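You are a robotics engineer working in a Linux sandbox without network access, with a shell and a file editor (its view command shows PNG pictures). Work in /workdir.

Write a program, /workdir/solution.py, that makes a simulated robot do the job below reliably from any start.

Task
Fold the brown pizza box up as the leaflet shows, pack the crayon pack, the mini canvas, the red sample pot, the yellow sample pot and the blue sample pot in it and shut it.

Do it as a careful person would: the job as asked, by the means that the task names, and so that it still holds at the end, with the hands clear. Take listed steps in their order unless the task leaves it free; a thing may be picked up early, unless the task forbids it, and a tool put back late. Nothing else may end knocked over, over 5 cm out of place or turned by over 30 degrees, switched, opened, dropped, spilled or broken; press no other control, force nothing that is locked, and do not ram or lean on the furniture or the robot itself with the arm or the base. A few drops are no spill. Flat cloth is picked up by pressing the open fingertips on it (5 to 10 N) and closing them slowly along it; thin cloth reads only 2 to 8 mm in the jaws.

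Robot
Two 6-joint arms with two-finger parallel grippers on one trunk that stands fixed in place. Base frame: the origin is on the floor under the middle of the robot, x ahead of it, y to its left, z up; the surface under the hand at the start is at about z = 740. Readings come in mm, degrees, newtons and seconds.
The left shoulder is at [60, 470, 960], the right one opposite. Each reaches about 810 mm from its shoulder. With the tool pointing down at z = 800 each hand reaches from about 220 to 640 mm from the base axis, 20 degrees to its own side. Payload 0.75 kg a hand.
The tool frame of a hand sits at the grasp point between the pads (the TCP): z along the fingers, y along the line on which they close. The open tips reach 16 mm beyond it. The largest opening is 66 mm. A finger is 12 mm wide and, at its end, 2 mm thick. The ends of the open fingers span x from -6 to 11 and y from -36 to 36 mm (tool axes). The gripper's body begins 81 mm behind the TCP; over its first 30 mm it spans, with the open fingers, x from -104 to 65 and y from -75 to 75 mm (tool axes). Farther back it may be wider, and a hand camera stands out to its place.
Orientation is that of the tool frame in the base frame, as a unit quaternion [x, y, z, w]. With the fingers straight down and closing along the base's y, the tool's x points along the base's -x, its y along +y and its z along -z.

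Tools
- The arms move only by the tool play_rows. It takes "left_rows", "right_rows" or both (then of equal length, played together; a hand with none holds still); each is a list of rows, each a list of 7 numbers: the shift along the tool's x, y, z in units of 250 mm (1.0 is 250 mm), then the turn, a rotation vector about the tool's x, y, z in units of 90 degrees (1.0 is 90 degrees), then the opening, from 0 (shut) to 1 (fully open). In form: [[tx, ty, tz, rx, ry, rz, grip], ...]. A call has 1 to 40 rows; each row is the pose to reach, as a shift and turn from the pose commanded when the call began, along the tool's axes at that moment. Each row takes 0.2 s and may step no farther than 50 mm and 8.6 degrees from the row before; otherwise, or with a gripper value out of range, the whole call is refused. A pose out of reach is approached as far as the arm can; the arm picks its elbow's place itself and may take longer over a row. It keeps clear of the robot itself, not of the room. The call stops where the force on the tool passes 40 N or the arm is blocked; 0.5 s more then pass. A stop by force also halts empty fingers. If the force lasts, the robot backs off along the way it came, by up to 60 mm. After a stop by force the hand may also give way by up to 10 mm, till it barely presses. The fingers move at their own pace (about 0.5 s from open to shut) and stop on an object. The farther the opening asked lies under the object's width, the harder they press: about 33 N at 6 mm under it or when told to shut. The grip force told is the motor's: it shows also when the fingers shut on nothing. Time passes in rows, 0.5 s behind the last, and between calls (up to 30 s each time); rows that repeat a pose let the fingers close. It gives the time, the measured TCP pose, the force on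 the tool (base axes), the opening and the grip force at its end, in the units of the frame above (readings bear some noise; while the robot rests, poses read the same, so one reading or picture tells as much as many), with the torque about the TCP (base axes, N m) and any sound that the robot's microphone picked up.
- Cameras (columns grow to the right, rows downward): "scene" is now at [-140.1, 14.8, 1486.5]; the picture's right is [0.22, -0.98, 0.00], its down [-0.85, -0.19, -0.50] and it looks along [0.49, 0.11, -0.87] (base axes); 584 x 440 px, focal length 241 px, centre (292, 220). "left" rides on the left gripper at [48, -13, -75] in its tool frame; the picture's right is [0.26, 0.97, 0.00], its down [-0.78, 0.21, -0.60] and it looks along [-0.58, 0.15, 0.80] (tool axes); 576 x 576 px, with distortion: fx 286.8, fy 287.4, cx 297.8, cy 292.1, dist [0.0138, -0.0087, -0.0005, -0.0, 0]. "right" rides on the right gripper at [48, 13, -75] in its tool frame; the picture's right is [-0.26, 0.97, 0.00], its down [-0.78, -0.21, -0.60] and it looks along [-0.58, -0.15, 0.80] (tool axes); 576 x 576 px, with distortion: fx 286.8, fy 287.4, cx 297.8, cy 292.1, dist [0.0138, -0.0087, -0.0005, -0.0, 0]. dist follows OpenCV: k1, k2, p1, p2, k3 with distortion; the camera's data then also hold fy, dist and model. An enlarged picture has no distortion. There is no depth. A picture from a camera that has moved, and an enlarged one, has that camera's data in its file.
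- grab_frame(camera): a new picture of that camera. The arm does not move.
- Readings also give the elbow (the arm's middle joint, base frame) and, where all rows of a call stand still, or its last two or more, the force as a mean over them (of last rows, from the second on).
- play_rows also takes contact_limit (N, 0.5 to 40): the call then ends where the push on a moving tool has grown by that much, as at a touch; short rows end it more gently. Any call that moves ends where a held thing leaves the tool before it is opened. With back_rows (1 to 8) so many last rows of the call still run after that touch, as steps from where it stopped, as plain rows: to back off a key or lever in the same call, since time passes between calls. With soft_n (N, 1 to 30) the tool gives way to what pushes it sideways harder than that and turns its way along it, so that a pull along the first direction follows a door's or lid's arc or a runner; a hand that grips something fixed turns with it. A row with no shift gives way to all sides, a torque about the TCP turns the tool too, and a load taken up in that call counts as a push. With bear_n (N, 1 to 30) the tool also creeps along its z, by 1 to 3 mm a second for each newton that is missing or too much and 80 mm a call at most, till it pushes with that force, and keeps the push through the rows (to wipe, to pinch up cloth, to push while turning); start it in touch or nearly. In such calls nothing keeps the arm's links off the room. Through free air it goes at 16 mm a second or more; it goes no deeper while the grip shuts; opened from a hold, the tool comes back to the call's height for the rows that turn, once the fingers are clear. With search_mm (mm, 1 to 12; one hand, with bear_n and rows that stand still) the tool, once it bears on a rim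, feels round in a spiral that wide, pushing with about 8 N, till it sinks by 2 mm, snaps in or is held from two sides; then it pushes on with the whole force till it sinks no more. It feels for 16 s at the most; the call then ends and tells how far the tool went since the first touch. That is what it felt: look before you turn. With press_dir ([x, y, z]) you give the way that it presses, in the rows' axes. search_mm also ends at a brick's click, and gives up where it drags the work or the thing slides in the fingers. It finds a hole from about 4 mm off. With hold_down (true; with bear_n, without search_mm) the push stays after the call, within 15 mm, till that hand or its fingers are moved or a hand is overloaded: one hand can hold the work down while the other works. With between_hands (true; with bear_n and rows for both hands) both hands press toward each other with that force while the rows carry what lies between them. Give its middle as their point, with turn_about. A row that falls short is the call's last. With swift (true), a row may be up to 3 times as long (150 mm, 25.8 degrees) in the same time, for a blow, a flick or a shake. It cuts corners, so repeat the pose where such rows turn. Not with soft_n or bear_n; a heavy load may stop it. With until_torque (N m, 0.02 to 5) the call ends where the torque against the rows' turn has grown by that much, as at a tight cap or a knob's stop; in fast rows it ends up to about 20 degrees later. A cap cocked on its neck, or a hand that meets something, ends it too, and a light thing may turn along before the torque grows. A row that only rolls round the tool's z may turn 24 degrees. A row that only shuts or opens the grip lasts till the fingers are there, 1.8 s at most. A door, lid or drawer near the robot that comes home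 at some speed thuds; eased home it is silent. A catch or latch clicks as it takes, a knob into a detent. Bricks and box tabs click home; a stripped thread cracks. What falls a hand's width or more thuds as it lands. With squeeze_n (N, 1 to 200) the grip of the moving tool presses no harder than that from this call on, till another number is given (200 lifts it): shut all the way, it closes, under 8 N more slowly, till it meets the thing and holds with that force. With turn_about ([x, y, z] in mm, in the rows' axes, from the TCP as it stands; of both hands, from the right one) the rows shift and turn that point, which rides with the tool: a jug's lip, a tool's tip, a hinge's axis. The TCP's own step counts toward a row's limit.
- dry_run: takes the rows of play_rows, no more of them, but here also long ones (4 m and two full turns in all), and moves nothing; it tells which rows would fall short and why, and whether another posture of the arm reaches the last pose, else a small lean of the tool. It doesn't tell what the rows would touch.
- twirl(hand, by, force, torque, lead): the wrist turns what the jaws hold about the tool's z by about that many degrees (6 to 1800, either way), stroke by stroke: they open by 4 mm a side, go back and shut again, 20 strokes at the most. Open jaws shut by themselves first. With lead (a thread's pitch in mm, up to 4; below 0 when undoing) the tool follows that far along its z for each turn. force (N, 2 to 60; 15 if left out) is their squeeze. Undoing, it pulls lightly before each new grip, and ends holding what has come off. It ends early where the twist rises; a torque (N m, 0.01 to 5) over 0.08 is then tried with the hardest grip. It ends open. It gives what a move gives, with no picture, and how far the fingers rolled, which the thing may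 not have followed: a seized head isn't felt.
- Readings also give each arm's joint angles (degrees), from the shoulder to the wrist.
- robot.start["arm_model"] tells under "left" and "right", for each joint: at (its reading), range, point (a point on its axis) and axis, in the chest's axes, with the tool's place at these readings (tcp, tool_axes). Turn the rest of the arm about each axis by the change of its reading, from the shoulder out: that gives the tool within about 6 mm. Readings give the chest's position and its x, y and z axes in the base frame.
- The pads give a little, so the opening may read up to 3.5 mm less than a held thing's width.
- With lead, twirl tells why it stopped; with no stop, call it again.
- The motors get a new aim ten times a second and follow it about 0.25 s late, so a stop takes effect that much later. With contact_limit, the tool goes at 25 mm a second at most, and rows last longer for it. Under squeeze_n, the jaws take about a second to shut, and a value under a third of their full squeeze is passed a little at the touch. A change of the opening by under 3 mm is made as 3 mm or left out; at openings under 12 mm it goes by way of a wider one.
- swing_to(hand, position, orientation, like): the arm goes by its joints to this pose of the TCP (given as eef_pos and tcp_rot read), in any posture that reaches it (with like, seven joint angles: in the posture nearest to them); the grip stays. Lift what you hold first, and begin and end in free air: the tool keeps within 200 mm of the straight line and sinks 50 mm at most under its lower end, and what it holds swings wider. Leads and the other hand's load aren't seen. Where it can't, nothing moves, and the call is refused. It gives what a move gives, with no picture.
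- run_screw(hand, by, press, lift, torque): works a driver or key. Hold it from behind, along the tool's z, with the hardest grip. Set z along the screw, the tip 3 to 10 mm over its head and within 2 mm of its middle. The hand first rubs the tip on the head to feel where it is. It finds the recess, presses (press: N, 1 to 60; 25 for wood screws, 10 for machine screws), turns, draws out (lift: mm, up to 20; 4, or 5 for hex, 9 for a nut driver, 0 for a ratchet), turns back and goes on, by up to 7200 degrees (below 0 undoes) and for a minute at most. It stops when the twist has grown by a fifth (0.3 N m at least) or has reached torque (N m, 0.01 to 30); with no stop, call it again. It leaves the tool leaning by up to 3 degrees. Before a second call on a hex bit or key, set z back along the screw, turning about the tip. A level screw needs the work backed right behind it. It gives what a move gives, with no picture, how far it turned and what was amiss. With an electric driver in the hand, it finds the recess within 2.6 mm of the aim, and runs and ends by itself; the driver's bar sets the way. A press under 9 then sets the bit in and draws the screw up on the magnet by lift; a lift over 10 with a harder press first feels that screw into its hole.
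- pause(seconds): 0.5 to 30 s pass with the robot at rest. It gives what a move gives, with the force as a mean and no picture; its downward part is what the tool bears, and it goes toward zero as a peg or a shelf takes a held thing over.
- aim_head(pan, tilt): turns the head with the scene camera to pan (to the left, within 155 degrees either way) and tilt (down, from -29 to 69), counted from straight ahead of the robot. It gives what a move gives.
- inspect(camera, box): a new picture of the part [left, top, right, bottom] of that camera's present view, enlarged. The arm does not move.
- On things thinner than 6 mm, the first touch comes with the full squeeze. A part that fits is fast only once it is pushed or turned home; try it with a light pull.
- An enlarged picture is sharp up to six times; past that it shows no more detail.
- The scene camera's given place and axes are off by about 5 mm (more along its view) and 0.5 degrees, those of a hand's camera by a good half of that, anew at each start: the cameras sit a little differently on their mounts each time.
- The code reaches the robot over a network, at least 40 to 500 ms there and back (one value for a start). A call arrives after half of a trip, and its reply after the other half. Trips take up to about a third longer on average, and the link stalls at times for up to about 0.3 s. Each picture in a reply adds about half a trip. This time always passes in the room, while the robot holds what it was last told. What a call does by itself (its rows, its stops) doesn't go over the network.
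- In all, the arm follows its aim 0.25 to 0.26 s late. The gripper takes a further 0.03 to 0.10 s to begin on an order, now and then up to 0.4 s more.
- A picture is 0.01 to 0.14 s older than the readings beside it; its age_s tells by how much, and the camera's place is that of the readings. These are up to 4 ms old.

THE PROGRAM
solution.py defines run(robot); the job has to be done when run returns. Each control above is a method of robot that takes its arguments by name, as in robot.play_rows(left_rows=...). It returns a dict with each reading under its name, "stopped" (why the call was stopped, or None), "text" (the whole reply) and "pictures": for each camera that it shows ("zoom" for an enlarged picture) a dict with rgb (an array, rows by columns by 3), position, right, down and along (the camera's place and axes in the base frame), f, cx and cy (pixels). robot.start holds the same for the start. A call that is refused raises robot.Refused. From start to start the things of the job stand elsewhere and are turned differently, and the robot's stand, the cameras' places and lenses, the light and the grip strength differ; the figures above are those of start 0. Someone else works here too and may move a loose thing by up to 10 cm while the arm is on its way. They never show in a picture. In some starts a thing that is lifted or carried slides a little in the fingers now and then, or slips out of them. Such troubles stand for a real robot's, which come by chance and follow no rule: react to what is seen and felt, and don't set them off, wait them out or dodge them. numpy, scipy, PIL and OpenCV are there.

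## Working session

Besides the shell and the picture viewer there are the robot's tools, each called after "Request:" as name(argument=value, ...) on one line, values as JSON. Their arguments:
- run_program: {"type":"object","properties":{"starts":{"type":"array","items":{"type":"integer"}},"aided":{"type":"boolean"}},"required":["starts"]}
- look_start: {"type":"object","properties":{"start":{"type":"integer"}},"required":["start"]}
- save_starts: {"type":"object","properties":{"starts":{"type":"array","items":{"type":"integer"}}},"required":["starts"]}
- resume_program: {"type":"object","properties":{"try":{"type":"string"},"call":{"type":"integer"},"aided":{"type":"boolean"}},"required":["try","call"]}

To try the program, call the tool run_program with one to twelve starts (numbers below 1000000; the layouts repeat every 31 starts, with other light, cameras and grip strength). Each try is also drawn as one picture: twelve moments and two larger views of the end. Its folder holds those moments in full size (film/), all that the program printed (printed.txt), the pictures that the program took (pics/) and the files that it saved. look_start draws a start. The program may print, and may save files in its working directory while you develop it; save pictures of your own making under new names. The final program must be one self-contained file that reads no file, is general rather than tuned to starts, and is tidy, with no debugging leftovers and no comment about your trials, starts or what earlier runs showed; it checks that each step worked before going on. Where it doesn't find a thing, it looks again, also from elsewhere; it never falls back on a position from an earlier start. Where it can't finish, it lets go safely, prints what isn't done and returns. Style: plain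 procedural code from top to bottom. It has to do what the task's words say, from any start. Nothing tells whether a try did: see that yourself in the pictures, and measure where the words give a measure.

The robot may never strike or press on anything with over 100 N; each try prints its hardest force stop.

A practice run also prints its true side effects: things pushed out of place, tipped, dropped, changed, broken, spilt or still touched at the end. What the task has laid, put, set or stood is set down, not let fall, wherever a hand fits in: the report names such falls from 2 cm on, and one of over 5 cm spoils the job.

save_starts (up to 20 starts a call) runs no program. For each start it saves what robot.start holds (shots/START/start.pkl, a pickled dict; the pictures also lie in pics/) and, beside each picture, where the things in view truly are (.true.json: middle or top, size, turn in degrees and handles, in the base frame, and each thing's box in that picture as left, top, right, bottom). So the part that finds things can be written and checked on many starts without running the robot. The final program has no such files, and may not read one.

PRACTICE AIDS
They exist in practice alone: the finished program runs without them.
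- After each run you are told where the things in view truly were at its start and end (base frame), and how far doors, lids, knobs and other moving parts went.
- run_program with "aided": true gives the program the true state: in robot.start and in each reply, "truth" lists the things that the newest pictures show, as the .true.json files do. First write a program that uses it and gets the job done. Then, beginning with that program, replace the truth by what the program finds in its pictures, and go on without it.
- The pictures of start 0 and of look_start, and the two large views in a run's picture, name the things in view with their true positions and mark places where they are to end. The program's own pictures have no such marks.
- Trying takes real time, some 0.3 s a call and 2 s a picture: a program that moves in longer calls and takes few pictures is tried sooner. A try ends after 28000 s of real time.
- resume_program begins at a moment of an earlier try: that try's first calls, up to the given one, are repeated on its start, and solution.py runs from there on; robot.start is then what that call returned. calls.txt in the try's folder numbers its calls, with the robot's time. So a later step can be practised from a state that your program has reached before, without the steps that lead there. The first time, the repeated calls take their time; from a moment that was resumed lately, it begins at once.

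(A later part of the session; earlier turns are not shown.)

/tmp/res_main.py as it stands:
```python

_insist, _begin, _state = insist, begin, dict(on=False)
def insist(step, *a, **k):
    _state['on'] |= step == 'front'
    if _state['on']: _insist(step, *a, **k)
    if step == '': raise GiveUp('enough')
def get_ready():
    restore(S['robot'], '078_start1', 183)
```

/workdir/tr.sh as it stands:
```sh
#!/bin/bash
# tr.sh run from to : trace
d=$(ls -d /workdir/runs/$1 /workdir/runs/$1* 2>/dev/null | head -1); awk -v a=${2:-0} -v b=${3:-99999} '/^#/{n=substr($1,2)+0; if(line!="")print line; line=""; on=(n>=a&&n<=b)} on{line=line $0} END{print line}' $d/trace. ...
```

```bash
cd /workdir && ./tr.sh 089_start105 294 330 | cut -c1-200; echo; grep -n "STEP roll" runs/089_start103/log.txt; n=$(grep "STEP roll" runs/089_start103/log.txt | head -1 | cut -d' ' -f1 | tr -d '#'); ./tr.sh 089_start103 $n $((n+30)) | cut -c1-200
```

```text
#295 travel r tip [2.6 -186 113.8] err [-0.4 -0.7 2.6] F [-0.9 -0.6 0.1] g 65.5 pin 19
#296 raise_front r tip [1.4 -183.3 28.3] err [-1.6 -0 1.1] F [-0.3 -0.7 -0.2] g 65.5 pin 19
#297 raise_front {front=12.5} r tip [2.3 -166.3 36.6] err [-0.7 0 1.4] F [2.2 0.2 -0.9] g 65.5 pin 19
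#298 raise_front {front=24.3 top=4 inner=3.6} r tip [3.1 -153.5 61.1] err [0.1 0.8 1.8] F [2 1 -0.8] g 65.8 pin 19
#299 raise_front {front=36.3 top=6.7 inner=5.9} r tip [2.4 -133.3 76.1] err [-0.6 -2 -0.1] F [0.5 -0 -0.6] g 65.8 pin 19
#300 raise_front {front=53.5 top=4 inner=3.1} r tip [3 -103.7 69.8] err [-0 -2.7 1.3] F [-0.3 -0.6 -1.3] g 65.8 pin 19
#301 raise_front {front=83.2 top=1 inner=1} r tip [2.9 -67.9 50] err [-0.1 -3.2 1.5] F [-3.8 -5.5 -0.4] g 65.8 pin 19
#303 raise_front {front=43.4} r tip [2.4 -132.9 131.3] err [-0.6 -0.1 2.7] F [2.7 2.8 -0.3] g 65.5 pin 20
#308 travel r tip [4.2 -206.2 113.9] err [1.2 -1.2 1.8] F [1.3 -0 -0.4] g 39.5 pin 20
#309 roll_front r tip [1.1 -201.2 46.8] err [-1.9 -1.3 -0.4] F [-1.3 -1 -1.1] g 39.5 pin 19
#310 roll_front {front=53.9} r tip [4 -170.9 67.4] err [1 -1 2.2] F [1.4 0.9 -1] g 39.5 pin 19
#311 roll_front {front=70.7} r tip [1.3 -141.6 81] err [-1.7 -1.7 -0.1] F [-3 -1.5 0.2] g 39.5 pin 20
#312 roll_front {front=84.6 top=3.8 inner=3.2} r tip [2 -116.2 86.8] err [-1 -1.3 0.7] F [-3 -1.7 -0.4] g 39.5 pin 20
#313 roll_front {front=90.5 top=7.4 inner=6.5 far fe=90.7} r tip [0.5 -101.1 83.1] err [-2.5 -1.2 -0.1] F [-1.6 -2.2 0.1] g 39.5 pin 20
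#314 roll_front {top=13.8 inner=12.4 near fe=102 far fe=100.5} r tip [-0.1 -93.8 74.1] err [-3.1 -1.9 -1.1] F [-2.1 -2.9 0.6] g 39.5 pin 21
#315 roll_front {top=26.7 near fe=108.8 far fe=106.5} r tip [0.5 -88.8 64.4] err [-2.5 0.2 0.2] F [-0.5 -0.3 1.1] g 39.5 pin 19
#316 roll_front {top=52.8 near fe=101.4 far fe=100.2} r tip [0.8 -89.1 51.1] err [-2.2 -1 -2.6] F [0.8 1.1 3] g 37.2 pin 20
#317 roll_front {top=62.4 inner=14.5 far fe=102.8} r tip [1.3 -86.5 47.4] err [-1.7 0.5 0.7] F [-2 -1.9 6] g 35 pin 19
#318 roll_front {top=64.4 inner=17.1} r tip [1.7 -85 46.7] err [-1.3 1.2 4.3] F [-0.3 -0.6 7.2] g 32.8 pin 18
#319 roll_front {inner=23.9 near fe=104.4} r tip [4.4 -81.8 42.5] err [1.4 -2.7 2.9] F [0.3 -2.2 4.7] g 49.8 pin 21
#320 roll_front {top=43 inner=56.6 near fe=102.1 far side=86} r tip [7 -74.7 38.3] err [4 0.4 9.8] F [-0.2 -3.1 5.5] g 52.9 pin 22
#321 roll_front {front=87.9 top=68.2 inner=66.6 near fe=89.4 far fe=89.4} r tip [1.1 -78.2 16.3] err [-1.9 -0.9 -2.6] F [3 4 0.8] g 48.2 pin 21
#322 roll_front {inner=80.4} r tip [-0.2 -81.7 9] err [-3.2 -0.7 -3.1] F [-3.9 -3.4 -0.6] g 36.7 pin 21
#323 roll_front {inner=91.5} r tip [-0.1 -85.8 4.3] err [-3.1 -1.7 -2.7] F [-2 -0.6 -1] g 28.3 pin 19
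#324 roll_front {inner=100.3 far side=88.1} r tip [0.1 -87.8 6.7] err [-2.9 -0.2 -0.3] F [-3.9 -2.7 -1] g 18.5 pin 21
#325 roll_front {inner=109.1} r tip [0.6 -91.5 8.5] err [-2.4 -0.9 0.5] F [-3.4 -3.4 -2.1] g 10.4 pin 20
#326 roll_front {front=90 inner=111.7 yaw=3} r tip [0.7 -91.5 8.8] err [-2.3 -0.9 0.8] F [1.1 2.6 0.3] g 5.6 pin 20
#327 roll_front r tip [0.4 -91.5 6.1] err [-2.6 0.6 -0.9] F [-1.5 -0.1 8.6] g 5 pin 19
#328 roll_front {top=60.7 inner=106.5 yaw=2} r tip [0.7 -92.4 14.9] err [-2.3 -0.3 0.9] F [1.7 3.1 -0.3] g 24.9 pin 19
#329 roll_front {front=52.2 top=38.7 inner=64.8 near side=87.4} r tip [2.6 -92.6 101] err [-0.4 -0.5 1] F [4 4.6 0.9] g 24.9 pin 20


175:#294 657s STEP roll
#296 travel r tip [4.2 -202.8 112.6] err [1.2 2.1 0.5] F [-0.1 0.5 0.4] g 40 pin 21
#297 roll_front r tip [0.5 -200.9 46.3] err [-2.5 -1 -0.8] F [-0.8 -0 -2] g 40 pin 21
#298 roll_front {front=54.7} r tip [2.4 -170.2 65.5] err [-0.6 -0.2 0.4] F [0.1 -1.1 -1] g 40 pin 21
#299 roll_front {front=72.4} r tip [1.6 -140.3 80.8] err [-1.4 -0.4 -0.3] F [0.1 -0.8 -1] g 39.8 pin 21
#300 roll_front {front=86.3 top=3.3} r tip [2.5 -115.6 86.6] err [-0.5 -0.7 0.4] F [-1.6 -2.1 -0.8] g 39.8 pin 21
#301 roll_front {front=90.6 top=9.2 inner=8.1} r tip [0.6 -99.7 83.3] err [-2.4 0.2 0.1] F [-1.3 -0.3 0.2] g 39.8 pin 21
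#302 roll_front {top=16.5 inner=13.6 far fe=94.6} r tip [1.3 -92.5 75.6] err [-1.7 -0.5 0.4] F [0.2 -1.3 0.8] g 40.3 pin 20
#303 roll_front {top=32.3 near fe=97.9 far fe=98.1} r tip [2.2 -88 64.6] err [-0.8 0.9 0.4] F [0.9 -1.5 1.5] g 39.8 pin 21
#304 roll_front {front=87.6 top=63.6 inner=11.2 near fe=93 far fe=91.4} r tip [1.6 -87.4 50.6] err [-1.4 0.7 -3.2] F [-1.5 0.7 2.1] g 38 pin 20
#305 roll_front {top=81.4 far side=87.9} r tip [1.9 -86.8 43.7] err [-1.1 0.2 -3.1] F [1.9 1.3 2] g 35.6 pin 21
#306 roll_front {top=90.2} r tip [2.1 -85.7 41.4] err [-0.9 0.5 -1] F [1.1 1.1 0.7] g 33.3 pin 20
#307 roll_front {front=89.9 top=87.9 inner=7.8} r tip [2.1 -81.6 37] err [-0.9 -2.5 -2.6] F [-0.7 -1.5 2] g 50.4 pin 20
#308 roll_front {top=99.6 inner=10.9 far side=90} r tip [1.4 -75.9 27.5] err [-1.6 -0.8 -1.1] F [-1.4 0.4 0.9] g 53.8 pin 21
#309 roll_front {top=102.4 inner=25.9} r tip [2 -77.3 18.4] err [-1 -0 -0.5] F [0 2 1] g 47.3 pin 20
#310 roll_front {inner=43.7 near fe=90.1} r tip [0.7 -81.6 11.9] err [-2.3 -0.6 -0.2] F [-0.4 1.6 1.4] g 36.9 pin 21
#311 roll_front {inner=55.3} r tip [0.4 -85.1 5.1] err [-2.6 -1 -1.9] F [0.4 2.9 -0.2] g 29.6 pin 20
#312 roll_front {top=95.6 inner=68.7} r tip [0.3 -86.5 5.3] err [-2.7 1.1 -1.7] F [2 4 0.5] g 19.5 pin 20
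#313 roll_front {top=73.7 inner=102.6} r tip [1.2 -91.3 6.7] err [-1.8 -0.7 -1.3] F [-0.4 1 -0.4] g 9.9 pin 19
#316 roll_front {inner=106.9 x=370} r tip [1.5 -92.5 6.6] err [-1.5 -1.9 -1.4] F [-1.6 -1.3 0.1] g 5.7 pin 22
#317 roll_front {top=85 inner=95.5} r tip [1.7 -92.9 5.3] err [-1.3 -0.8 -1.7] F [0.8 0.6 9.1] g 5.5 pin 21
#318 roll_front r tip [1.8 -92.3 12.5] err [-1.2 -0.2 -1.5] F [1.2 0.8 -1.5] g 25.2 pin 22
#319 roll_front r tip [3.5 -90.3 101] err [0.5 1.8 1] F [2.5 2.8 -0.4] g 25.2 pin 21
#322 travel r tip [-0.8 -88.4 100] err [-0.8 0.2 0] F [-1.4 -1 -1.5] g 0 pin 22
#323 roll_front {top=89.2 inner=90} r tip [-2.1 -89.2 54.2] err [-2.1 -0.6 0.7] F [-1.8 -1.6 15.7] g 0 pin 21
#324 roll_front {near side=89.2} r tip [-0.8 -89.3 119.7] err [-0.8 -0.7 -0.3] F [0.2 0.8 -0.2] g 0 pin 22
```

```bash
cd /workdir; ls; wc -l src/*; cat build.sh; cat res.sh
```

```text
build.sh
dev
last.sh
lg.sh
mk.sh
mock.sh
old
pics
res.sh
runs
sheet.py
shots
solution.py
src
start0
stats.py
sub.py
sum.py
tr.sh
   158 src/a_base.py
   154 src/b_move.py
   408 src/c_see.py
   108 src/d_things.py
    57 src/dbg.py
   164 src/e_clear.py
   164 src/f_look.py
   396 src/g_fold.py
   315 src/h_carry.py
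   302 src/i_plan.py
    97 src/j_main.py
  2323 total
#!/bin/bash
# build.sh [main] : development build with logging
cd /workdir; ./mk.sh src/a_base.py src/b_move.py src/c_see.py src/d_things.py src/e_clear.py src/f_look.py src/g_fold.py src/h_carry.py src/i_plan.py src/j_main.py src/dbg.py "$@"
#!/bin/bash
# res.sh folder number step [last step] : build a program that goes on with the job from a step
cd /workdir; cat > /tmp/res_main.py <<EOT

_insist, _begin, _state = insist, begin, dict(on=False)
def insist(step, *a, **k):
    _state['on'] |= step == '$3'
    if _state['on']: _insist(step, *a, **k)
    if step == '$4': raise GiveUp('enough')
def get_ready():
    restore(S['robot'], '$1', $2)
EOT
./build.sh /tmp/res_main.py; echo "resume $1 call $(($2-1))"
```

```bash
cd /workdir; cat src/g_fold.py
```

```text
# ---------------------------------------------------------------- fingertips on the card

PINS = {  # hand, place on the card, heading and angle of the fingers' lean, force
    'near half of the base': ('right', (-45, -25), 70, 30, 26),
    'far half of the base': ('right', (38, -25), 80, 32, 26),
    'base from the front': ('right', (0, -75), 64, 30, 26),
    'base from the back': ('left', (0, 52), -90, 25, 19),
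    'front of the base': ('left', (35, -57), -82, 30, 22),
    'near half of the lid': ('right', (-10, 165), 70, 30, 24),
    'far half of the lid': ('right', (20, 165), 64, 36, 24)}


def tip(point, R, side=0, gap=0., push=(0, 0, 0)):
    """The way point that puts a fingertip (side -1 or 1; 0 for midway) at a point, all given in the box's frame."""
    Q = rz(S['box']['yaw'])
    return at_box(point) - Q @ R @ vec(3, side * gap / 2, 16), Q @ R, gap, Q @ vec(*push)


def tip_now(hand, side):
    p, R = pose(hand)
    return in_box(p + R @ vec(3, side * opening(hand) / 2, 16))


def leaning(toward, angle):
    """The turn that makes upright fingers point that much toward a level direction."""
    return turn(np.cross(UP, toward) * -angle)


def raised(point, height):
    return (point[0] + height * UP,) + tuple(point[1:3])


def angle_of(name):
    return S['box'].get(name, 0.)


def check_unmoved():
    if observe() > 12:
        raise Hitch('the box has been moved')


def pin_way(name):
    """The way down to a pin, with the lean turned aside where the wrist would otherwise come straight."""
    hand, at, toward, tilt, force = PINS[name]
    for aside in (0, 14, 28, 42):
        way = rz(toward + aside * SIDE[hand]) @ U
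        R = leaning(way, tilt) @ frame(-UP, way * SIDE[hand])
        points = [tip((*at, z), R, push=-f * UP) for z, f in ((70, 0), (12, 0), (-1, 0), (-1, force))]
        if all(q is None or q[4] > 10 for q in (inverse(hand, *point[:2]) for point in points)):
            break
    return points


def pin(name):
    """Hold the card down on the table with one hand's shut fingers."""
    hand = PINS[name][0]
    if S['pinned'].get(hand) != name:
        park(HANDS[hand == 'left'])
        lift_off(hand)
        travel(hand, *pin_way(name)[0])
        check_unmoved()
        move(hand, *pin_way(name)[1:], step=8, squeeze_n=200)
        S['pinned'][hand] = name
        st(hand, 'pin')
    check_unmoved()


def steer(hand, point, most=10.):
    """Go to a point against a load, learning the push that it takes."""
    p, R, gap, push = point
    for _ in range(3):
        move(hand, (p, R, gap, push), step=6)
        at, axes = pose(hand)
        miss = p + 16 * R[:, 2] - at - 16 * axes[:, 2]
        if norm(miss) < 2:
            return
        push = push + 0.6 * miss
        push *= min(1, most / norm(push))


def lead_along(hand, way):
    """Aim where the hand is, with the joints' friction taken up for a motion this way."""
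    S['aim'][hand] = joints(hand)
    p, R = aim(hand)
    ahead = inverse(hand, p + way, R)
    if ahead is not None:
        S['lean'][hand] = np.clip((ahead - S['aim'][hand]) / 0.02, -1, 1)


# ---------------------------------------------------------------- sides, wings and flap

# A flat panel is first lifted by a point of its edge that is in line with the pin, so that the card does not twist
# away. The finger presses into the edge with one corner, the one that lies lowest as the hand leans along the edge.
# The panel is then bent over at a point of its crease where the hands are clear of each other.
Fold = collections.namedtuple('Fold', 'hand pin edge into inner_finger corner skew firm crease inward length overbend least')
FOLDS = {
    'far side': Fold('left', 'near half of the base', (142.3, 10), -U, 1, V, 24, 12, (91, 65), -U, 51.3, 152, 78),
    'near side': Fold('left', 'far half of the base', (-142.3, 10), U, -1, V, 14, 12.5, (-91, 70), U, 51.3, 152, 78),
    'front': Fold('right', 'front of the base', (-90.5, -135), U, -1, -V, 9, 11, (0, -94.6), V, 52, None, 35),
    'far wing': Fold('left', 'near half of the lid', (131.5, 210), -U, 1, V, 22, 11.5, (87.5, 275), -U, 44, 162, 86),
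    'near wing': Fold('left', 'far half of the lid', (-131.5, 215), U, -1, V, 9, 11.5, (-87.5, 280), U, 44, 162, 86),
    'flap': Fold('left', 'far half of the lid', (20, 373), -V, -1, -U, 5, 11.5, (0, 328.8), -V, 44.2, 105, 45)}


def fold_axes(f, lean):
    return leaning(f.into, lean) @ leaning(-f.corner, f.skew) @ frame(-UP, f.inner_finger * f.into)


def edge_way(f):
    """Down to the table just outside a panel's edge."""
    R = turn(np.cross(f.corner, f.into) * 10) @ fold_axes(f, 8)
    return [tip(vec(*f.edge, z) - 4.5 * f.into, R, -f.inner_finger, 66, -down * UP) for z, down in ((70, 0), (12, 0), (4, 0), (-1, 4))]


def lift_by_edge(name):
    """Feel along the table for a flat panel's edge, press on that and swing it up, so that it stays ajar.
    A next try will press less firmly if the box has given way, and more firmly if it has not."""
    f, Q = FOLDS[name], rz(S['box']['yaw'])
    firm, outer, edge = S['firm'].get(name, f.firm), -f.inner_finger, vec(*f.edge, 0)
    travel(f.hand, *edge_way(f)[0])
    move(f.hand, *edge_way(f)[1:], step=10)
    felt, force = [tip_now(f.hand, outer)], firm
    while len(felt) < 6 and (felt[-1] - edge) @ f.into < 5:
        lead_along(f.hand, Q @ f.into)
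        move(f.hand, pose(f.hand) + (66, Q @ (force * f.into - 5 * UP)), step=3)
        felt.append(tip_now(f.hand, outer))
        if (felt[-1] - felt[-2]) @ f.into < 0.6:
            if (edge - felt[-1]) @ f.into < 3:
                break
            force += 2
    log('feel', firm, *[vec((p - edge) @ f.into, p[2]).round(1) for p in felt])
    lead_along(f.hand, Q @ f.into)
    R, arm = Q.T @ pose(f.hand)[1], f.inward * ((edge + 6 * f.corner - vec(*f.crease, 0)) @ f.inward)
    way = [tip(felt[-1], R, outer, 66, firm * f.into - 6 * UP)] * 2
    for angle in (5, 14, 25, 37, 49, 60)[:6 if f.overbend else 5]:
        swing = turn(np.cross(UP, f.inward) * angle)
        way.append(tip(felt[-1] - arm + swing @ arm, R, outer, 66, swing @ (firm * f.into + 1.5 * UP)))
    move(f.hand, *way, step=12)
    p, R = pose(f.hand)
    move(f.hand, (p + Q @ (8 * UP - 12 * f.into), R), (p + Q @ (40 * UP - 25 * f.into), R))
    if name == 'front':
        park(f.hand)
    gave_way = observe(name, hand=f.hand) > 6
    S['firm'][name] = max(8, firm - 2.5) if gave_way else firm + 2 if firm < 16 else 10


def bend_way(f, start):
    """From outside a panel that stands ajar by this angle, in under its edge and over with it."""
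    def at(x, z, lean=0, push=(0, 0)):
        return tip(vec(*f.crease, z) + x * f.inward, fold_axes(f, lean), -f.inner_finger, 66, push[0] * f.inward + push[1] * UP)
    start, r = min(start, 50), f.length - (14 if f.overbend < 155 else 10)
    under = min(f.length * sin(start) + 1, 14)
    marks = [(-f.length - 6, 70, 6), (-f.length - 6, 14, 6), (-f.length - 6, f.length * sin(start) - under, 6, (0, -3 * (under < 14)))]
    for a in (start, start, *np.arange(start + 8, 51, 8)):
        push = 5 * cos(a), -5 * sin(a) - 2 * (a == start and under < 14)
        marks.append((-f.length * cos(a), f.length * sin(a) - under, 6, push))
    marks += [(-r * cos(a), r * sin(a) + 1, 0, (0, -3 * (a > 120))) for a in (70, 90, *np.linspace(min(115, f.overbend), f.overbend, 3))]
    marks += [(min(0.6, -cos(f.overbend)) * r, 0.85 * r), (-25, r + 2), (-30, 110)]
    return [at(*mark) for mark in marks]


def fold(name):
    """Raise a panel and bend it over so far that it springs back to where it should stand."""
    f = FOLDS[name]
    pin(f.pin)
    if angle_of(name) < 8:
        lift_by_edge(name)
        if angle_of(name) < 4:
            return False
    if angle_of(name) > 0.7 * f.least:
        f = f._replace(overbend=min(f.overbend + 6, 166))
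    way = bend_way(f, angle_of(name))
    travel(f.hand, *way[0])
    move(f.hand, way[1])
    move(f.hand, *way[2:-3], step=7)
    steer(f.hand, way[-4])
    call('pause', seconds=2)
    move(f.hand, *way[-3:], step=10)
    observe(name, hand=f.hand)
    return angle_of(name) >= f.least


# ---------------------------------------------------------------- ears

EARS = {'%s %s ear' % (END[end], wall): (end, side) for wall, side in (('back', 1), ('front', -1)) for end in (FAR, NEAR)}
EAR_PIN = {1: 'base from the front', -1: 'base from the back'}


def ear_way(name, start=-27, depth=22):
    """One fingertip sweeps the ear round till it stands across the box; the other then bends it on into the box."""
    end, wall = EARS[name]
    side = -end * wall
    R = leaning(-wall * V, 22) @ frame(-UP, wall * U)
    marks = [(-1, start, -45, 66, 75), (-1, start, -45, 66, 13), (-1, 0, -47, 66, 13), (-1, 18, -43, 60, 13), (-1, 32, -29, 50, 13),
             (-1, 36, -10, 40, 13), (-1, 27, 3, 40, 13), (-1, 27, 3, 14, 13), (1, 39, -10, 14, 13), (1, 39, -10, 56, 13),
             (1, 40, 12, 47, 13), (1, 32, 30, 36, 13),
             (1, depth, 40, depth + 1.5, 13), (1, 32, 30, 40, 13), (1, 42, 12, 50, 13), (1, 42, -12, 55, 13), (1, 42, -12, 55, 105)]
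    return [tip((end * (91 - x), wall * (92.2 - y), z), R, finger * side, gap) for finger, x, y, gap, z in marks]


def fold_ear(name):
    hand = 'left' if EARS[name][1] == 1 else 'right'
    pin(EAR_PIN[EARS[name][1]])
    way = ear_way(name, -27 if angle_of(name) < 15 else -14, 22 if angle_of(name) < 50 else 17)
    travel(hand, *way[0])
    for point, step in zip(way[1:13], (12, 8, 8, 8, 8, 6, 4, 6, 3, 6, 6, 6)):
        move(hand, point, step=step)
    call('pause', seconds=3)
    move(hand, *way[13:], step=12)
    observe(name, PANELS[name][0], hand=hand)
    if angle_of(name) < 75:
        park(hand)
        observe(name)
    return angle_of(name) >= 75


# ---------------------------------------------------------------- the front wall

def front_tip(finger, x, z, gap, tilt, push=(0, 0)):
    """The inner (1) or outer (-1) fingertip x inward of the front wall's crease."""
    return tip((0, x - 94.6, z), leaning(V, tilt) @ frame(-UP, V), finger, gap, (0, *push))


def wall_way():
    marks = ((-116, 90, 40), (-114, 6, 40), (-97, 14, 40), (-85, 38, 40), (-62, 55, 40), (-35, 52, 30), (-2, 40, 15), (-40, 45, 15), (-70, 120, 15))
    return [front_tip(-1, x, z, 66, tilt) for x, z, tilt in marks]


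def roll_way(begun=False):
    """The outer finger backs the front wall while the inner one draws the tongue over and down inside it."""
    if begun:
        marks = [(-30, 135, 66, 40), (-30, 86, 66, 40), (10, 84, 66, 40), (46, 84, 66, 40), (21, 66, 38, 40), (12, 57, 24, 40, (0, -5)),
                 (11, 53, 22, 40, (0, -8)), (21, 53, 33, 40, (0, -5))]
    else:
        marks = [(-95, 125, 40, 40), (-90, 60, 40, 40), (-60, 78, 40, 40), (-30, 94, 40, 40), (-5, 99, 40, 40), (10, 96, 40, 40, (2, -1)),
                 (18, 88, 40, 40, (2, -3)), (21, 77, 40, 40, (1, -3)), (21, 66, 38, 40, (0, -5)), (21, 58, 35, 40, (0, -5)), (21, 53, 33, 40, (0, -5))]
    marks += [(36, 54, 50, 35, (0, -3)), (44, 40, 54, 25, (0, -3)), (40, 25, 47, 15, (0, -3)), (32, 14, 37, 6, (0, -3)), (25, 7, 29, 0, (0, -3)),
              (16, 7, 18, 0, (0, -1)), (9, 8, 10, 0), (5.5, 8, 3, 0), (5.5, 7, 6, 0, (0, -15)), (15, 14, 25, 0), (15, 100, 25, 0)]
    return [front_tip(1, *mark) for mark in marks]


def ridge_way():
    return [tip((0, -91.6, z), frame(-UP, -U), push=-force * UP) for z, force in ((100, 0), (57, 0), (53.5, 5), (53.5, 18), (58, 0), (120, 0))]


def raise_front():
    """Lift the front wall ajar by its edge, get a finger under its tongue and stand it up."""
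    if angle_of('front') < 7:
        pin(FOLDS['front'].pin)
        lift_by_edge('front')
        if angle_of('front') < 6:
            return False
    pin('base from the back')
    way = wall_way()
    travel('right', *way[0])
    for point in way[1:7]:
        move('right', point, step=10)
    call('pause', seconds=2)
    move('right', *way[7:])
    observe('front', hand='right')
    return angle_of('front') > FOLDS['front'].least


def roll_front():
    """Roll the tongue over the front ears and press its tabs home."""
    pin('base from the back')
    S['heard'] = ''
    way = roll_way(angle_of('top') + angle_of('inner') > 50)
    travel('right', *way[0])
    for point in way[1:]:
        move('right', point, step=6 if point is not way[-1] else 15, squeeze_n=200)
    S['box'].update(front=90., top=88., inner=92.)
    observe('front', hand='right')
    if angle_of('front') < 80:
        S['box'].update(top=55., inner=40.)
        observe('front', 'inner', 'top', hand='right')
        return False
    S['box'].update({name: 90. for name in ('front', 'top', 'inner', 'near side', 'far side', 'near front ear', 'far front ear')})
    for _ in range(2):
        way = ridge_way()
        travel('right', *way[0])
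        move('right', *way[1:4], step=8)
        move('right', *way[4:])
        if 'click' in S['heard']:
            return True
    return False


# ---------------------------------------------------------------- back wall and lid

BACK_CREASE = vec(0, 94.6, 0)


def front_grip_way():
    R = frame(-UP, V)
    return [tip((0, -92.2, z), R, 0, gap, -force * UP) for z, gap, force in ((90, 30, 0), (30, 30, 0), (30, 0, 0), (30, 0, 10))]


def wing_grip(angle, gap, back=0.):
    """The fingers about the near wing, with the back wall and the lid swung up by an angle."""
    swing, R = turn(U * angle), leaning(-V, 28) @ frame(-UP, -U)
    return tip(BACK_CREASE + swing @ (vec(-87.5, 170, 15) - back * R[:, 2]), swing @ R, 0, gap)


def behind(x, z):
    """The left hand's shut fingers, coming from behind the box, x ahead of the back wall's crease."""
    return tip(BACK_CREASE + vec(0, -x, z), leaning(-V, 48) @ frame(-UP, -U))


def under_lid(angle):
    return behind(-205 * cos(angle) - 5 * sin(angle), 205 * sin(angle) - 5 * cos(angle))


def on_lid(angle, along):
    return behind(along * sin(angle) - 3 * cos(angle), 53 + along * cos(angle) + 3 * sin(angle))


def backstop_way():
    return [tip((0, v, z), leaning(V, 45) @ frame(-UP, U), 0, 66) for v, z in ((-140, 90), (-115, 35), (-100, 35))]


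def cage(slope, along, under, forward_push=0., down=0.):
    """One fingertip lies on the lid, which is open by the slope; the other is along it and under it, at the flap."""
    ahead, below = vec(0, -cos(slope), sin(slope)), vec(0, -sin(slope), -cos(slope))
    upper, lower = 147 * ahead - below, along * ahead + under * below
    R = frame(np.cross(upper - lower, U), upper - lower)
    return tip(BACK_CREASE + 53 * UP + lower, R, -1, min(66, norm(upper - lower)), (0, forward_push, -down))


def tuck_way():
    return [cage(*mark) for mark in ((22, 192, 27), (21, 177, 28, 2), (16, 177, 28, 2), (12, 178, 27, 2, 1), (8, 179, 20, 1, 2),
                                     (7, 200, 15, 0, 2), (3, 208, 2, 0, 2), (-1.5, 210, -6, 0, 4))]


def grip_front():
    park('left')
    lift_off('right')
    travel('right', *front_grip_way()[0])
    check_unmoved()
    for point in front_grip_way()[1:]:
        move('right', point, squeeze_n=200)
    observe()


def raise_back():
    """Stand the back wall up with the lid on it; it then sinks back halfway."""
    grip_front()
    if angle_of('back') < 15:
        travel('left', *wing_grip(0, 50, 80))
        move('left', wing_grip(0, 50))
        move('left', wing_grip(0, 0), squeeze_n=200)
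        move('left', *[wing_grip(a, 0) for a in range(10, 71, 10)])
        call('pause', seconds=1)
        move('left', *[wing_grip(a, 0) for a in (60, 50, 40, 30, 24)])
        move('left', wing_grip(24, 50))
        move('left', wing_grip(24, 50, 70))
        observe('back')
    if angle_of('back') > 9:
        travel('left', *behind(-300, 170))
        move('left', behind(-300, 20), behind(-205, 20), *[under_lid(a) for a in (20, 30, 50, 70, 86, 94)])
        call('pause', seconds=1)
        move('left', *[under_lid(a) for a in (70, 55, 38, 24)], behind(-300, 60), behind(-310, 170), step=12)
    park('right')
    observe('back', 'lid')
    return angle_of('back') > 17


def shut_lid():
    """The left hand brings the lid down against the right; the right takes it over and tucks the flap in."""
    park('left')
    lift_off('right')
    observe('back', 'lid')
    travel('right', *backstop_way()[0])
    move('right', *backstop_way()[1:])
    travel('left', *behind(-300, 170))
    move('left', behind(-300, 50), under_lid(18), *[under_lid(a) for a in (30, 45, 55, 70, 86)], on_lid(15, 150))
    for angle, along in ((30, 140), (40, 125), (50, 110), (60, 95), (67, 85)):
        move('left', on_lid(angle, along), step=8)
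    S['box'].update(back=90., lid=65.)
    move('right', *backstop_way()[1::-1], raised(backstop_way()[0], 60))
    observe('lid', 'flap')
    travel('right', *raised(cage(23, 214, 27), 60))
    move('right', raised(cage(23, 214, 27), 30), cage(23, 208, 27), step=8)
    move('left', behind(40, 110), behind(-20, 80), behind(-15, 38), behind(-2, 38), step=10)
    observe('lid')
    for point in tuck_way():
        move('right', point, step=5)
        st('right', 'tuck')
    move('right', raised(pose('right'), 15), step=5)
    move('right', raised(pose('right'), 80))
    move('left', behind(-30, 38), behind(-50, 120))
    S['box'].update(back=90., lid=90., flap=88.)
    observe('lid', hand='right')
    return angle_of('lid') > 86
```

```bash
cd /workdir; cat src/a_base.py src/b_move.py
```

```text
"""Fold the pizza box up as its leaflet shows, pack the five things in it and shut it.

Lengths are in mm, angles in degrees, forces in N. In the box's frame u runs across the box, away from the
robot, v runs from the front wall to the lid, and z counts from the table.
"""
import collections
import functools
import itertools
import re

import cv2
import numpy as np
from numpy.linalg import norm
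from scipy.spatial import ConvexHull, cKDTree
from scipy.spatial.transform import Rotation

HANDS = ('left', 'right')
SIDE = {'left': -1, 'right': 1}
TABLE = 740.0
U, V, UP = np.eye(3)
DOWN = np.diag([-1., 1., -1.])
S = {}


class Hitch(Exception):
    """A try at a step went wrong; the step may be tried again."""


class GiveUp(Exception):
    """The job cannot be finished."""


# ---------------------------------------------------------------- geometry

def vec(*a):
    return np.array(a, float)


def sin(a):
    return np.sin(np.radians(a))


def cos(a):
    return np.cos(np.radians(a))


def unit(v):
    v = np.asarray(v, float)
    return v / norm(v)


def turn(rotvec):
    """Rotation matrix of a rotation vector given in degrees."""
    return cv2.Rodrigues(np.radians(np.asarray(rotvec, float)))[0]


def turn_of(R):
    return np.degrees(Rotation.from_matrix(R).as_rotvec())


def rx(a):
    c, s = cos(a), sin(a)
    return np.array([[1, 0, 0], [0, c, -s], [0, s, c]])


def ry(a):
    c, s = cos(a), sin(a)
    return np.array([[c, 0, s], [0, 1, 0], [-s, 0, c]])


def rz(a):
    c, s = cos(a), sin(a)
    return np.array([[c, -s, 0], [s, c, 0], [0, 0, 1]])


def heading(v):
    return np.degrees(np.arctan2(v[1], v[0]))


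def wrap(a):
    return (a + 180) % 360 - 180


def frame(z, y):
    """Tool axes with the fingers along z, closing as nearly as possible along y."""
    z = unit(z)
    x = unit(np.cross(y, z))
    return np.c_[x, np.cross(z, x), z]


# ---------------------------------------------------------------- arm model

LIMITS = np.array([[-175, 175], [-104, 70], [2, 178], [-175, 175], [-105, 126], [-175, 175]], float)
FLANGE = np.array([[0, 0, 1], [0, 1, 0], [-1, 0, 0.]])
STIFFNESS = vec(2.6, 3.5, 5.5, 1.3, 2.4, 1.0)
UPPER_ARM, FOREARM, HAND = vec(60, 0, 300), 300., 200.


def shoulder(hand):
    return vec(60, -470 * SIDE[hand], 960)


def chain(hand, q):
    """A point and the axis of each joint, and the TCP's place and axes."""
    s, sh = SIDE[hand], shoulder(hand)
    R1 = rz(s * q[0])
    R2 = R1 @ ry(q[1])
    R3 = R2 @ ry(q[2] - 90)
    R4 = R3 @ rx(s * q[3])
    R5 = R4 @ ry(q[4])
    R6 = R5 @ rx(s * q[5])
    elbow = sh + R2 @ UPPER_ARM
    wrist = elbow + R3[:, 0] * FOREARM
    axes = np.array([s * UP, R1[:, 1], R1[:, 1], s * R3[:, 0], R4[:, 1], s * R5[:, 0]])
    return np.array([sh, sh, elbow, wrist, wrist, wrist]), axes, wrist + HAND * R6[:, 0], R6 @ FLANGE


def forward(hand, q):
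    return chain(hand, q)[2:]


def inverse(hand, p, R, flip=False):
    """Joint angles (elbow up) for a TCP pose, or None beyond the arm's length."""
    s = SIDE[hand]
    d = p - HAND * R[:, 2] - shoulder(hand)
    r, a = np.hypot(d[0], d[1]), norm(UPPER_ARM)
    far = np.hypot(r, d[2])
    c = (a * a + far * far - FOREARM ** 2) / (2 * a * far)
    if abs(c) > 1:
        return None
    rise = np.arctan2(d[2], r) + np.arccos(c)
    q1 = np.degrees(np.arctan2(UPPER_ARM[2], UPPER_ARM[0]) - rise)
    pitch = -np.degrees(np.arctan2(d[2] - a * np.sin(rise), r - a * np.cos(rise)))
    M = (rz(heading(d)) @ ry(pitch)).T @ R @ FLANGE.T
    f = -1 if flip else 1
    return vec(s * heading(d), q1, pitch - q1 + 90,
               s * np.degrees(np.arctan2(f * M[1, 0], -f * M[2, 0])),
               f * np.degrees(np.arccos(np.clip(M[0, 0], -1, 1))),
               s * np.degrees(np.arctan2(f * M[0, 1], f * M[0, 2])))


def joint_room(q):
    return -99. if q is None else min((q - LIMITS[:, 0]).min(), (LIMITS[:, 1] - q).min())


def reach_left(hand, p, R, push=0.):
    """How much farther the wrist could be from the shoulder at this pose, while the hand presses down with a push."""
    wrist = p - HAND * R[:, 2] - shoulder(hand)
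    return (norm(UPPER_ARM) + FOREARM) * cos(max(11.4, 10.5 + 0.16 * push - wrist[2] / 10)) - norm(wrist)


def friction_band(hand, q):
    """Middle and half width of the lead that the command needs over each joint to move it."""
    points, axes, p, R = chain(hand, q)
    lever = -np.cross(p - 120 * R[:, 2] - points, UP)
    lever = (lever * axes).sum(1) / 300
    middle = vec(0, -0.13 - 0.90 * lever[1], -0.2 * lever[2], -2.4 * lever[3], -0.07 - 1.2 * lever[4], 0)
    return middle, vec(0.18, 0.62 + 0.34 * abs(lever[1]), 0.42, 0.2, 0.27, 0.2)


# ---------------------------------------------------------------- motion

def call(name, **args):
    reply = getattr(S['robot'], name)(**args)
    if 'left_eef_pos' in reply:
        S['now'] = reply
    S['heard'] += str(reply.get('heard') or '')
    hook(name, reply)
    return reply


def read_pose(hand):
    now = S['now']
    return np.array(now[hand + '_eef_pos'], float), Rotation.from_quat(now[hand + '_tcp_rot']).as_matrix()


def read_joints(hand):
    told = np.delete(np.array(S['now'][hand + '_joint angles'], float), 2)
    finer = inverse(hand, *read_pose(hand), told[4] < 0)
    return finer if finer is not None and abs(finer - told).max() < 0.5 else told


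def joints(hand):
    """The joint angles as they are believed truly to be."""
    return read_joints(hand) + S['offset'][hand]


def pose(hand):
    return forward(hand, joints(hand))


def aim(hand):
    return forward(hand, S['aim'][hand])


def opening(hand):
    return S['now'][hand + '_grip_width']


def begin(robot):
    S.update(robot=robot, now=robot.start, heard='', things={}, leaflet=None, load=None, pinned={}, firm={}, stowed=set(),
             pushes=collections.Counter(), shy=0., random=np.random.default_rng(0),
             offset={h: np.zeros(6) for h in HANDS}, mount={c: np.zeros(6) for c in HANDS + ('scene',)})
    S.update(aim={h: joints(h) for h in HANDS}, lean={h: np.zeros(6) for h in HANDS},
             push={h: np.zeros(3) for h in HANDS}, command={h: read_pose(h) for h in HANDS},
             grip={h: min(66., opening(h)) for h in HANDS})


def command_for(hand, q, lean, push):
    """The pose to command so that the joints stand at q while the fingertips exert the push."""
    middle, half = friction_band(hand, q)
    points, axes, p, R = chain(hand, q)
    torque = (np.cross(p + 16 * R[:, 2] - points, push) * axes).sum(1) / 1000
    return forward(hand, q - S['offset'][hand] + middle + half * lean + torque / STIFFNESS)


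def trace(hand, way, step=15.):
    """Joint angles, openings and pushes along straight lines through (place, axes, opening, push) points."""
    q, grip, push = S['aim'][hand], S['grip'][hand], S['push'][hand]
    p0, R0 = forward(hand, q)
    track = []
    for point in way:
        p, R, g, f = [old if new is None else new
                      for old, new in zip((p0, R0, grip, np.zeros(3)), tuple(point) + (None,) * 3)]
        swing = turn_of(R0.T @ R)
        n = max(1, int(np.ceil(max(norm(p - p0) / step, norm(swing) / min(5.5, step / 2.5), norm(f - push) / 6) - 1e-6)))
        for t in np.arange(1, n + 1) / n:
            new = inverse(hand, p0 + t * (p - p0), R0 @ turn(t * swing), q[4] < 0)
            if joint_room(new) < 0 or abs(new - q).max() > 40:
                raise Hitch('the %s arm cannot follow its way' % hand)
            q = new
            track.append((q, grip + t * (g - grip), push + t * (f - push)))
        p0, R0, grip, push = p, R, g, f
    return track


def commands(hand, track, length, rest):
    """Poses to command along a joint track: each joint is led by its friction, and the fingers, being quicker, follow a row later."""
    q, lean, (p, R) = S['aim'][hand], S['lean'][hand], S['command'][hand]
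    track = track + [track[-1]] * (length - len(track) + (2 if rest else 0))
    grips = [S['grip'][hand]] + [grip for _, grip, _ in track]
    result = []
    for i, ((new, _, push), grip) in enumerate(zip(track, grips)):
        lean = np.clip(lean + (new - q) / 0.12, -1, 1) * (i < length + 1)
        q = new
        place, axes = command_for(hand, q, lean, push)
        swing = turn_of(R.T @ axes)
        share = 1 / max(1, norm(place - p) / 49, norm(swing) / 8.4)
        p, R = p + share * (place - p), R @ turn(share * swing)
        result.append((p, R, grip, q, lean, push))
    return result


def rows_to(hand, poses):
    p0, R0 = S['command'][hand]
    return [np.r_[R0.T @ (p - p0) / 250, turn_of(R0.T @ R) / 90, np.clip(g / 66, 0, 1)].tolist() for p, R, g, *_ in poses]


def settle(hand):
    """Command the hand's aim as an absolute pose."""
    q = S['aim'][hand]
    place, axes = command_for(hand, q, S['lean'][hand], S['push'][hand])
    try:
        call('swing_to', hand=hand, position=place.tolist(), orientation=Rotation.from_matrix(axes).as_quat().tolist(),
             like=np.insert(q - S['offset'][hand], 2, 0).tolist())
        S['command'][hand] = place, axes
    except S['robot'].Refused as refusal:
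        log('  REFUSED', str(refusal)[:200])
        stay(hand)
        S['command'][hand] = read_pose(hand)


def stay(hand):
    S['aim'][hand], S['lean'][hand], S['push'][hand] = joints(hand), np.zeros(6), np.zeros(3)


def play(tracks, rest=True, **options):
    """Play joint tracks, one for each hand named."""
    length = max(len(t) for t in tracks.values())
    todo = {h: commands(h, t, length, rest) for h, t in tracks.items()}
    while any(todo.values()):
        count = min(40, *map(len, todo.values()))
        try:
            reply = call('play_rows', **{h + '_rows': rows_to(h, todo[h][:count]) for h in todo}, **options)
        except S['robot'].Refused as refusal:
            for h in todo:
                settle(h)
            raise Hitch(str(refusal))
        why = reply['stopped'] or ('out of reach' if 'out of reach' in reply['text'] else '')
        if 'meet the robot' in reply['text']:
            S['shy'] = min(S['shy'] + 4, 20)
        row = re.search(r'row (\d+)', why)
        done = min(count, max(1, int(row.group(1)))) if row else count
        for h in todo:
            p, R, S['grip'][h], S['aim'][h], S['lean'][h], S['push'][h] = todo[h][done - 1]
            S['command'][h] = p, R
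            todo[h] = todo[h][done:]
        if why:
            pins = [h for h in S['pinned'] if h not in todo and h + ' hand): the force' in why]
            for h in pins:
                S['push'][h] = 0.75 * S['push'][h]
            harmless = pins or 'held thing' in why and S['load'] is None
            for h in HANDS:
                if h in todo and not harmless:
                    stay(h)
                settle(h)
            if not harmless:
                raise Hitch(why)


def move(hand, *way, step=15., **options):
    play({hand: trace(hand, way, step)}, **options)
```

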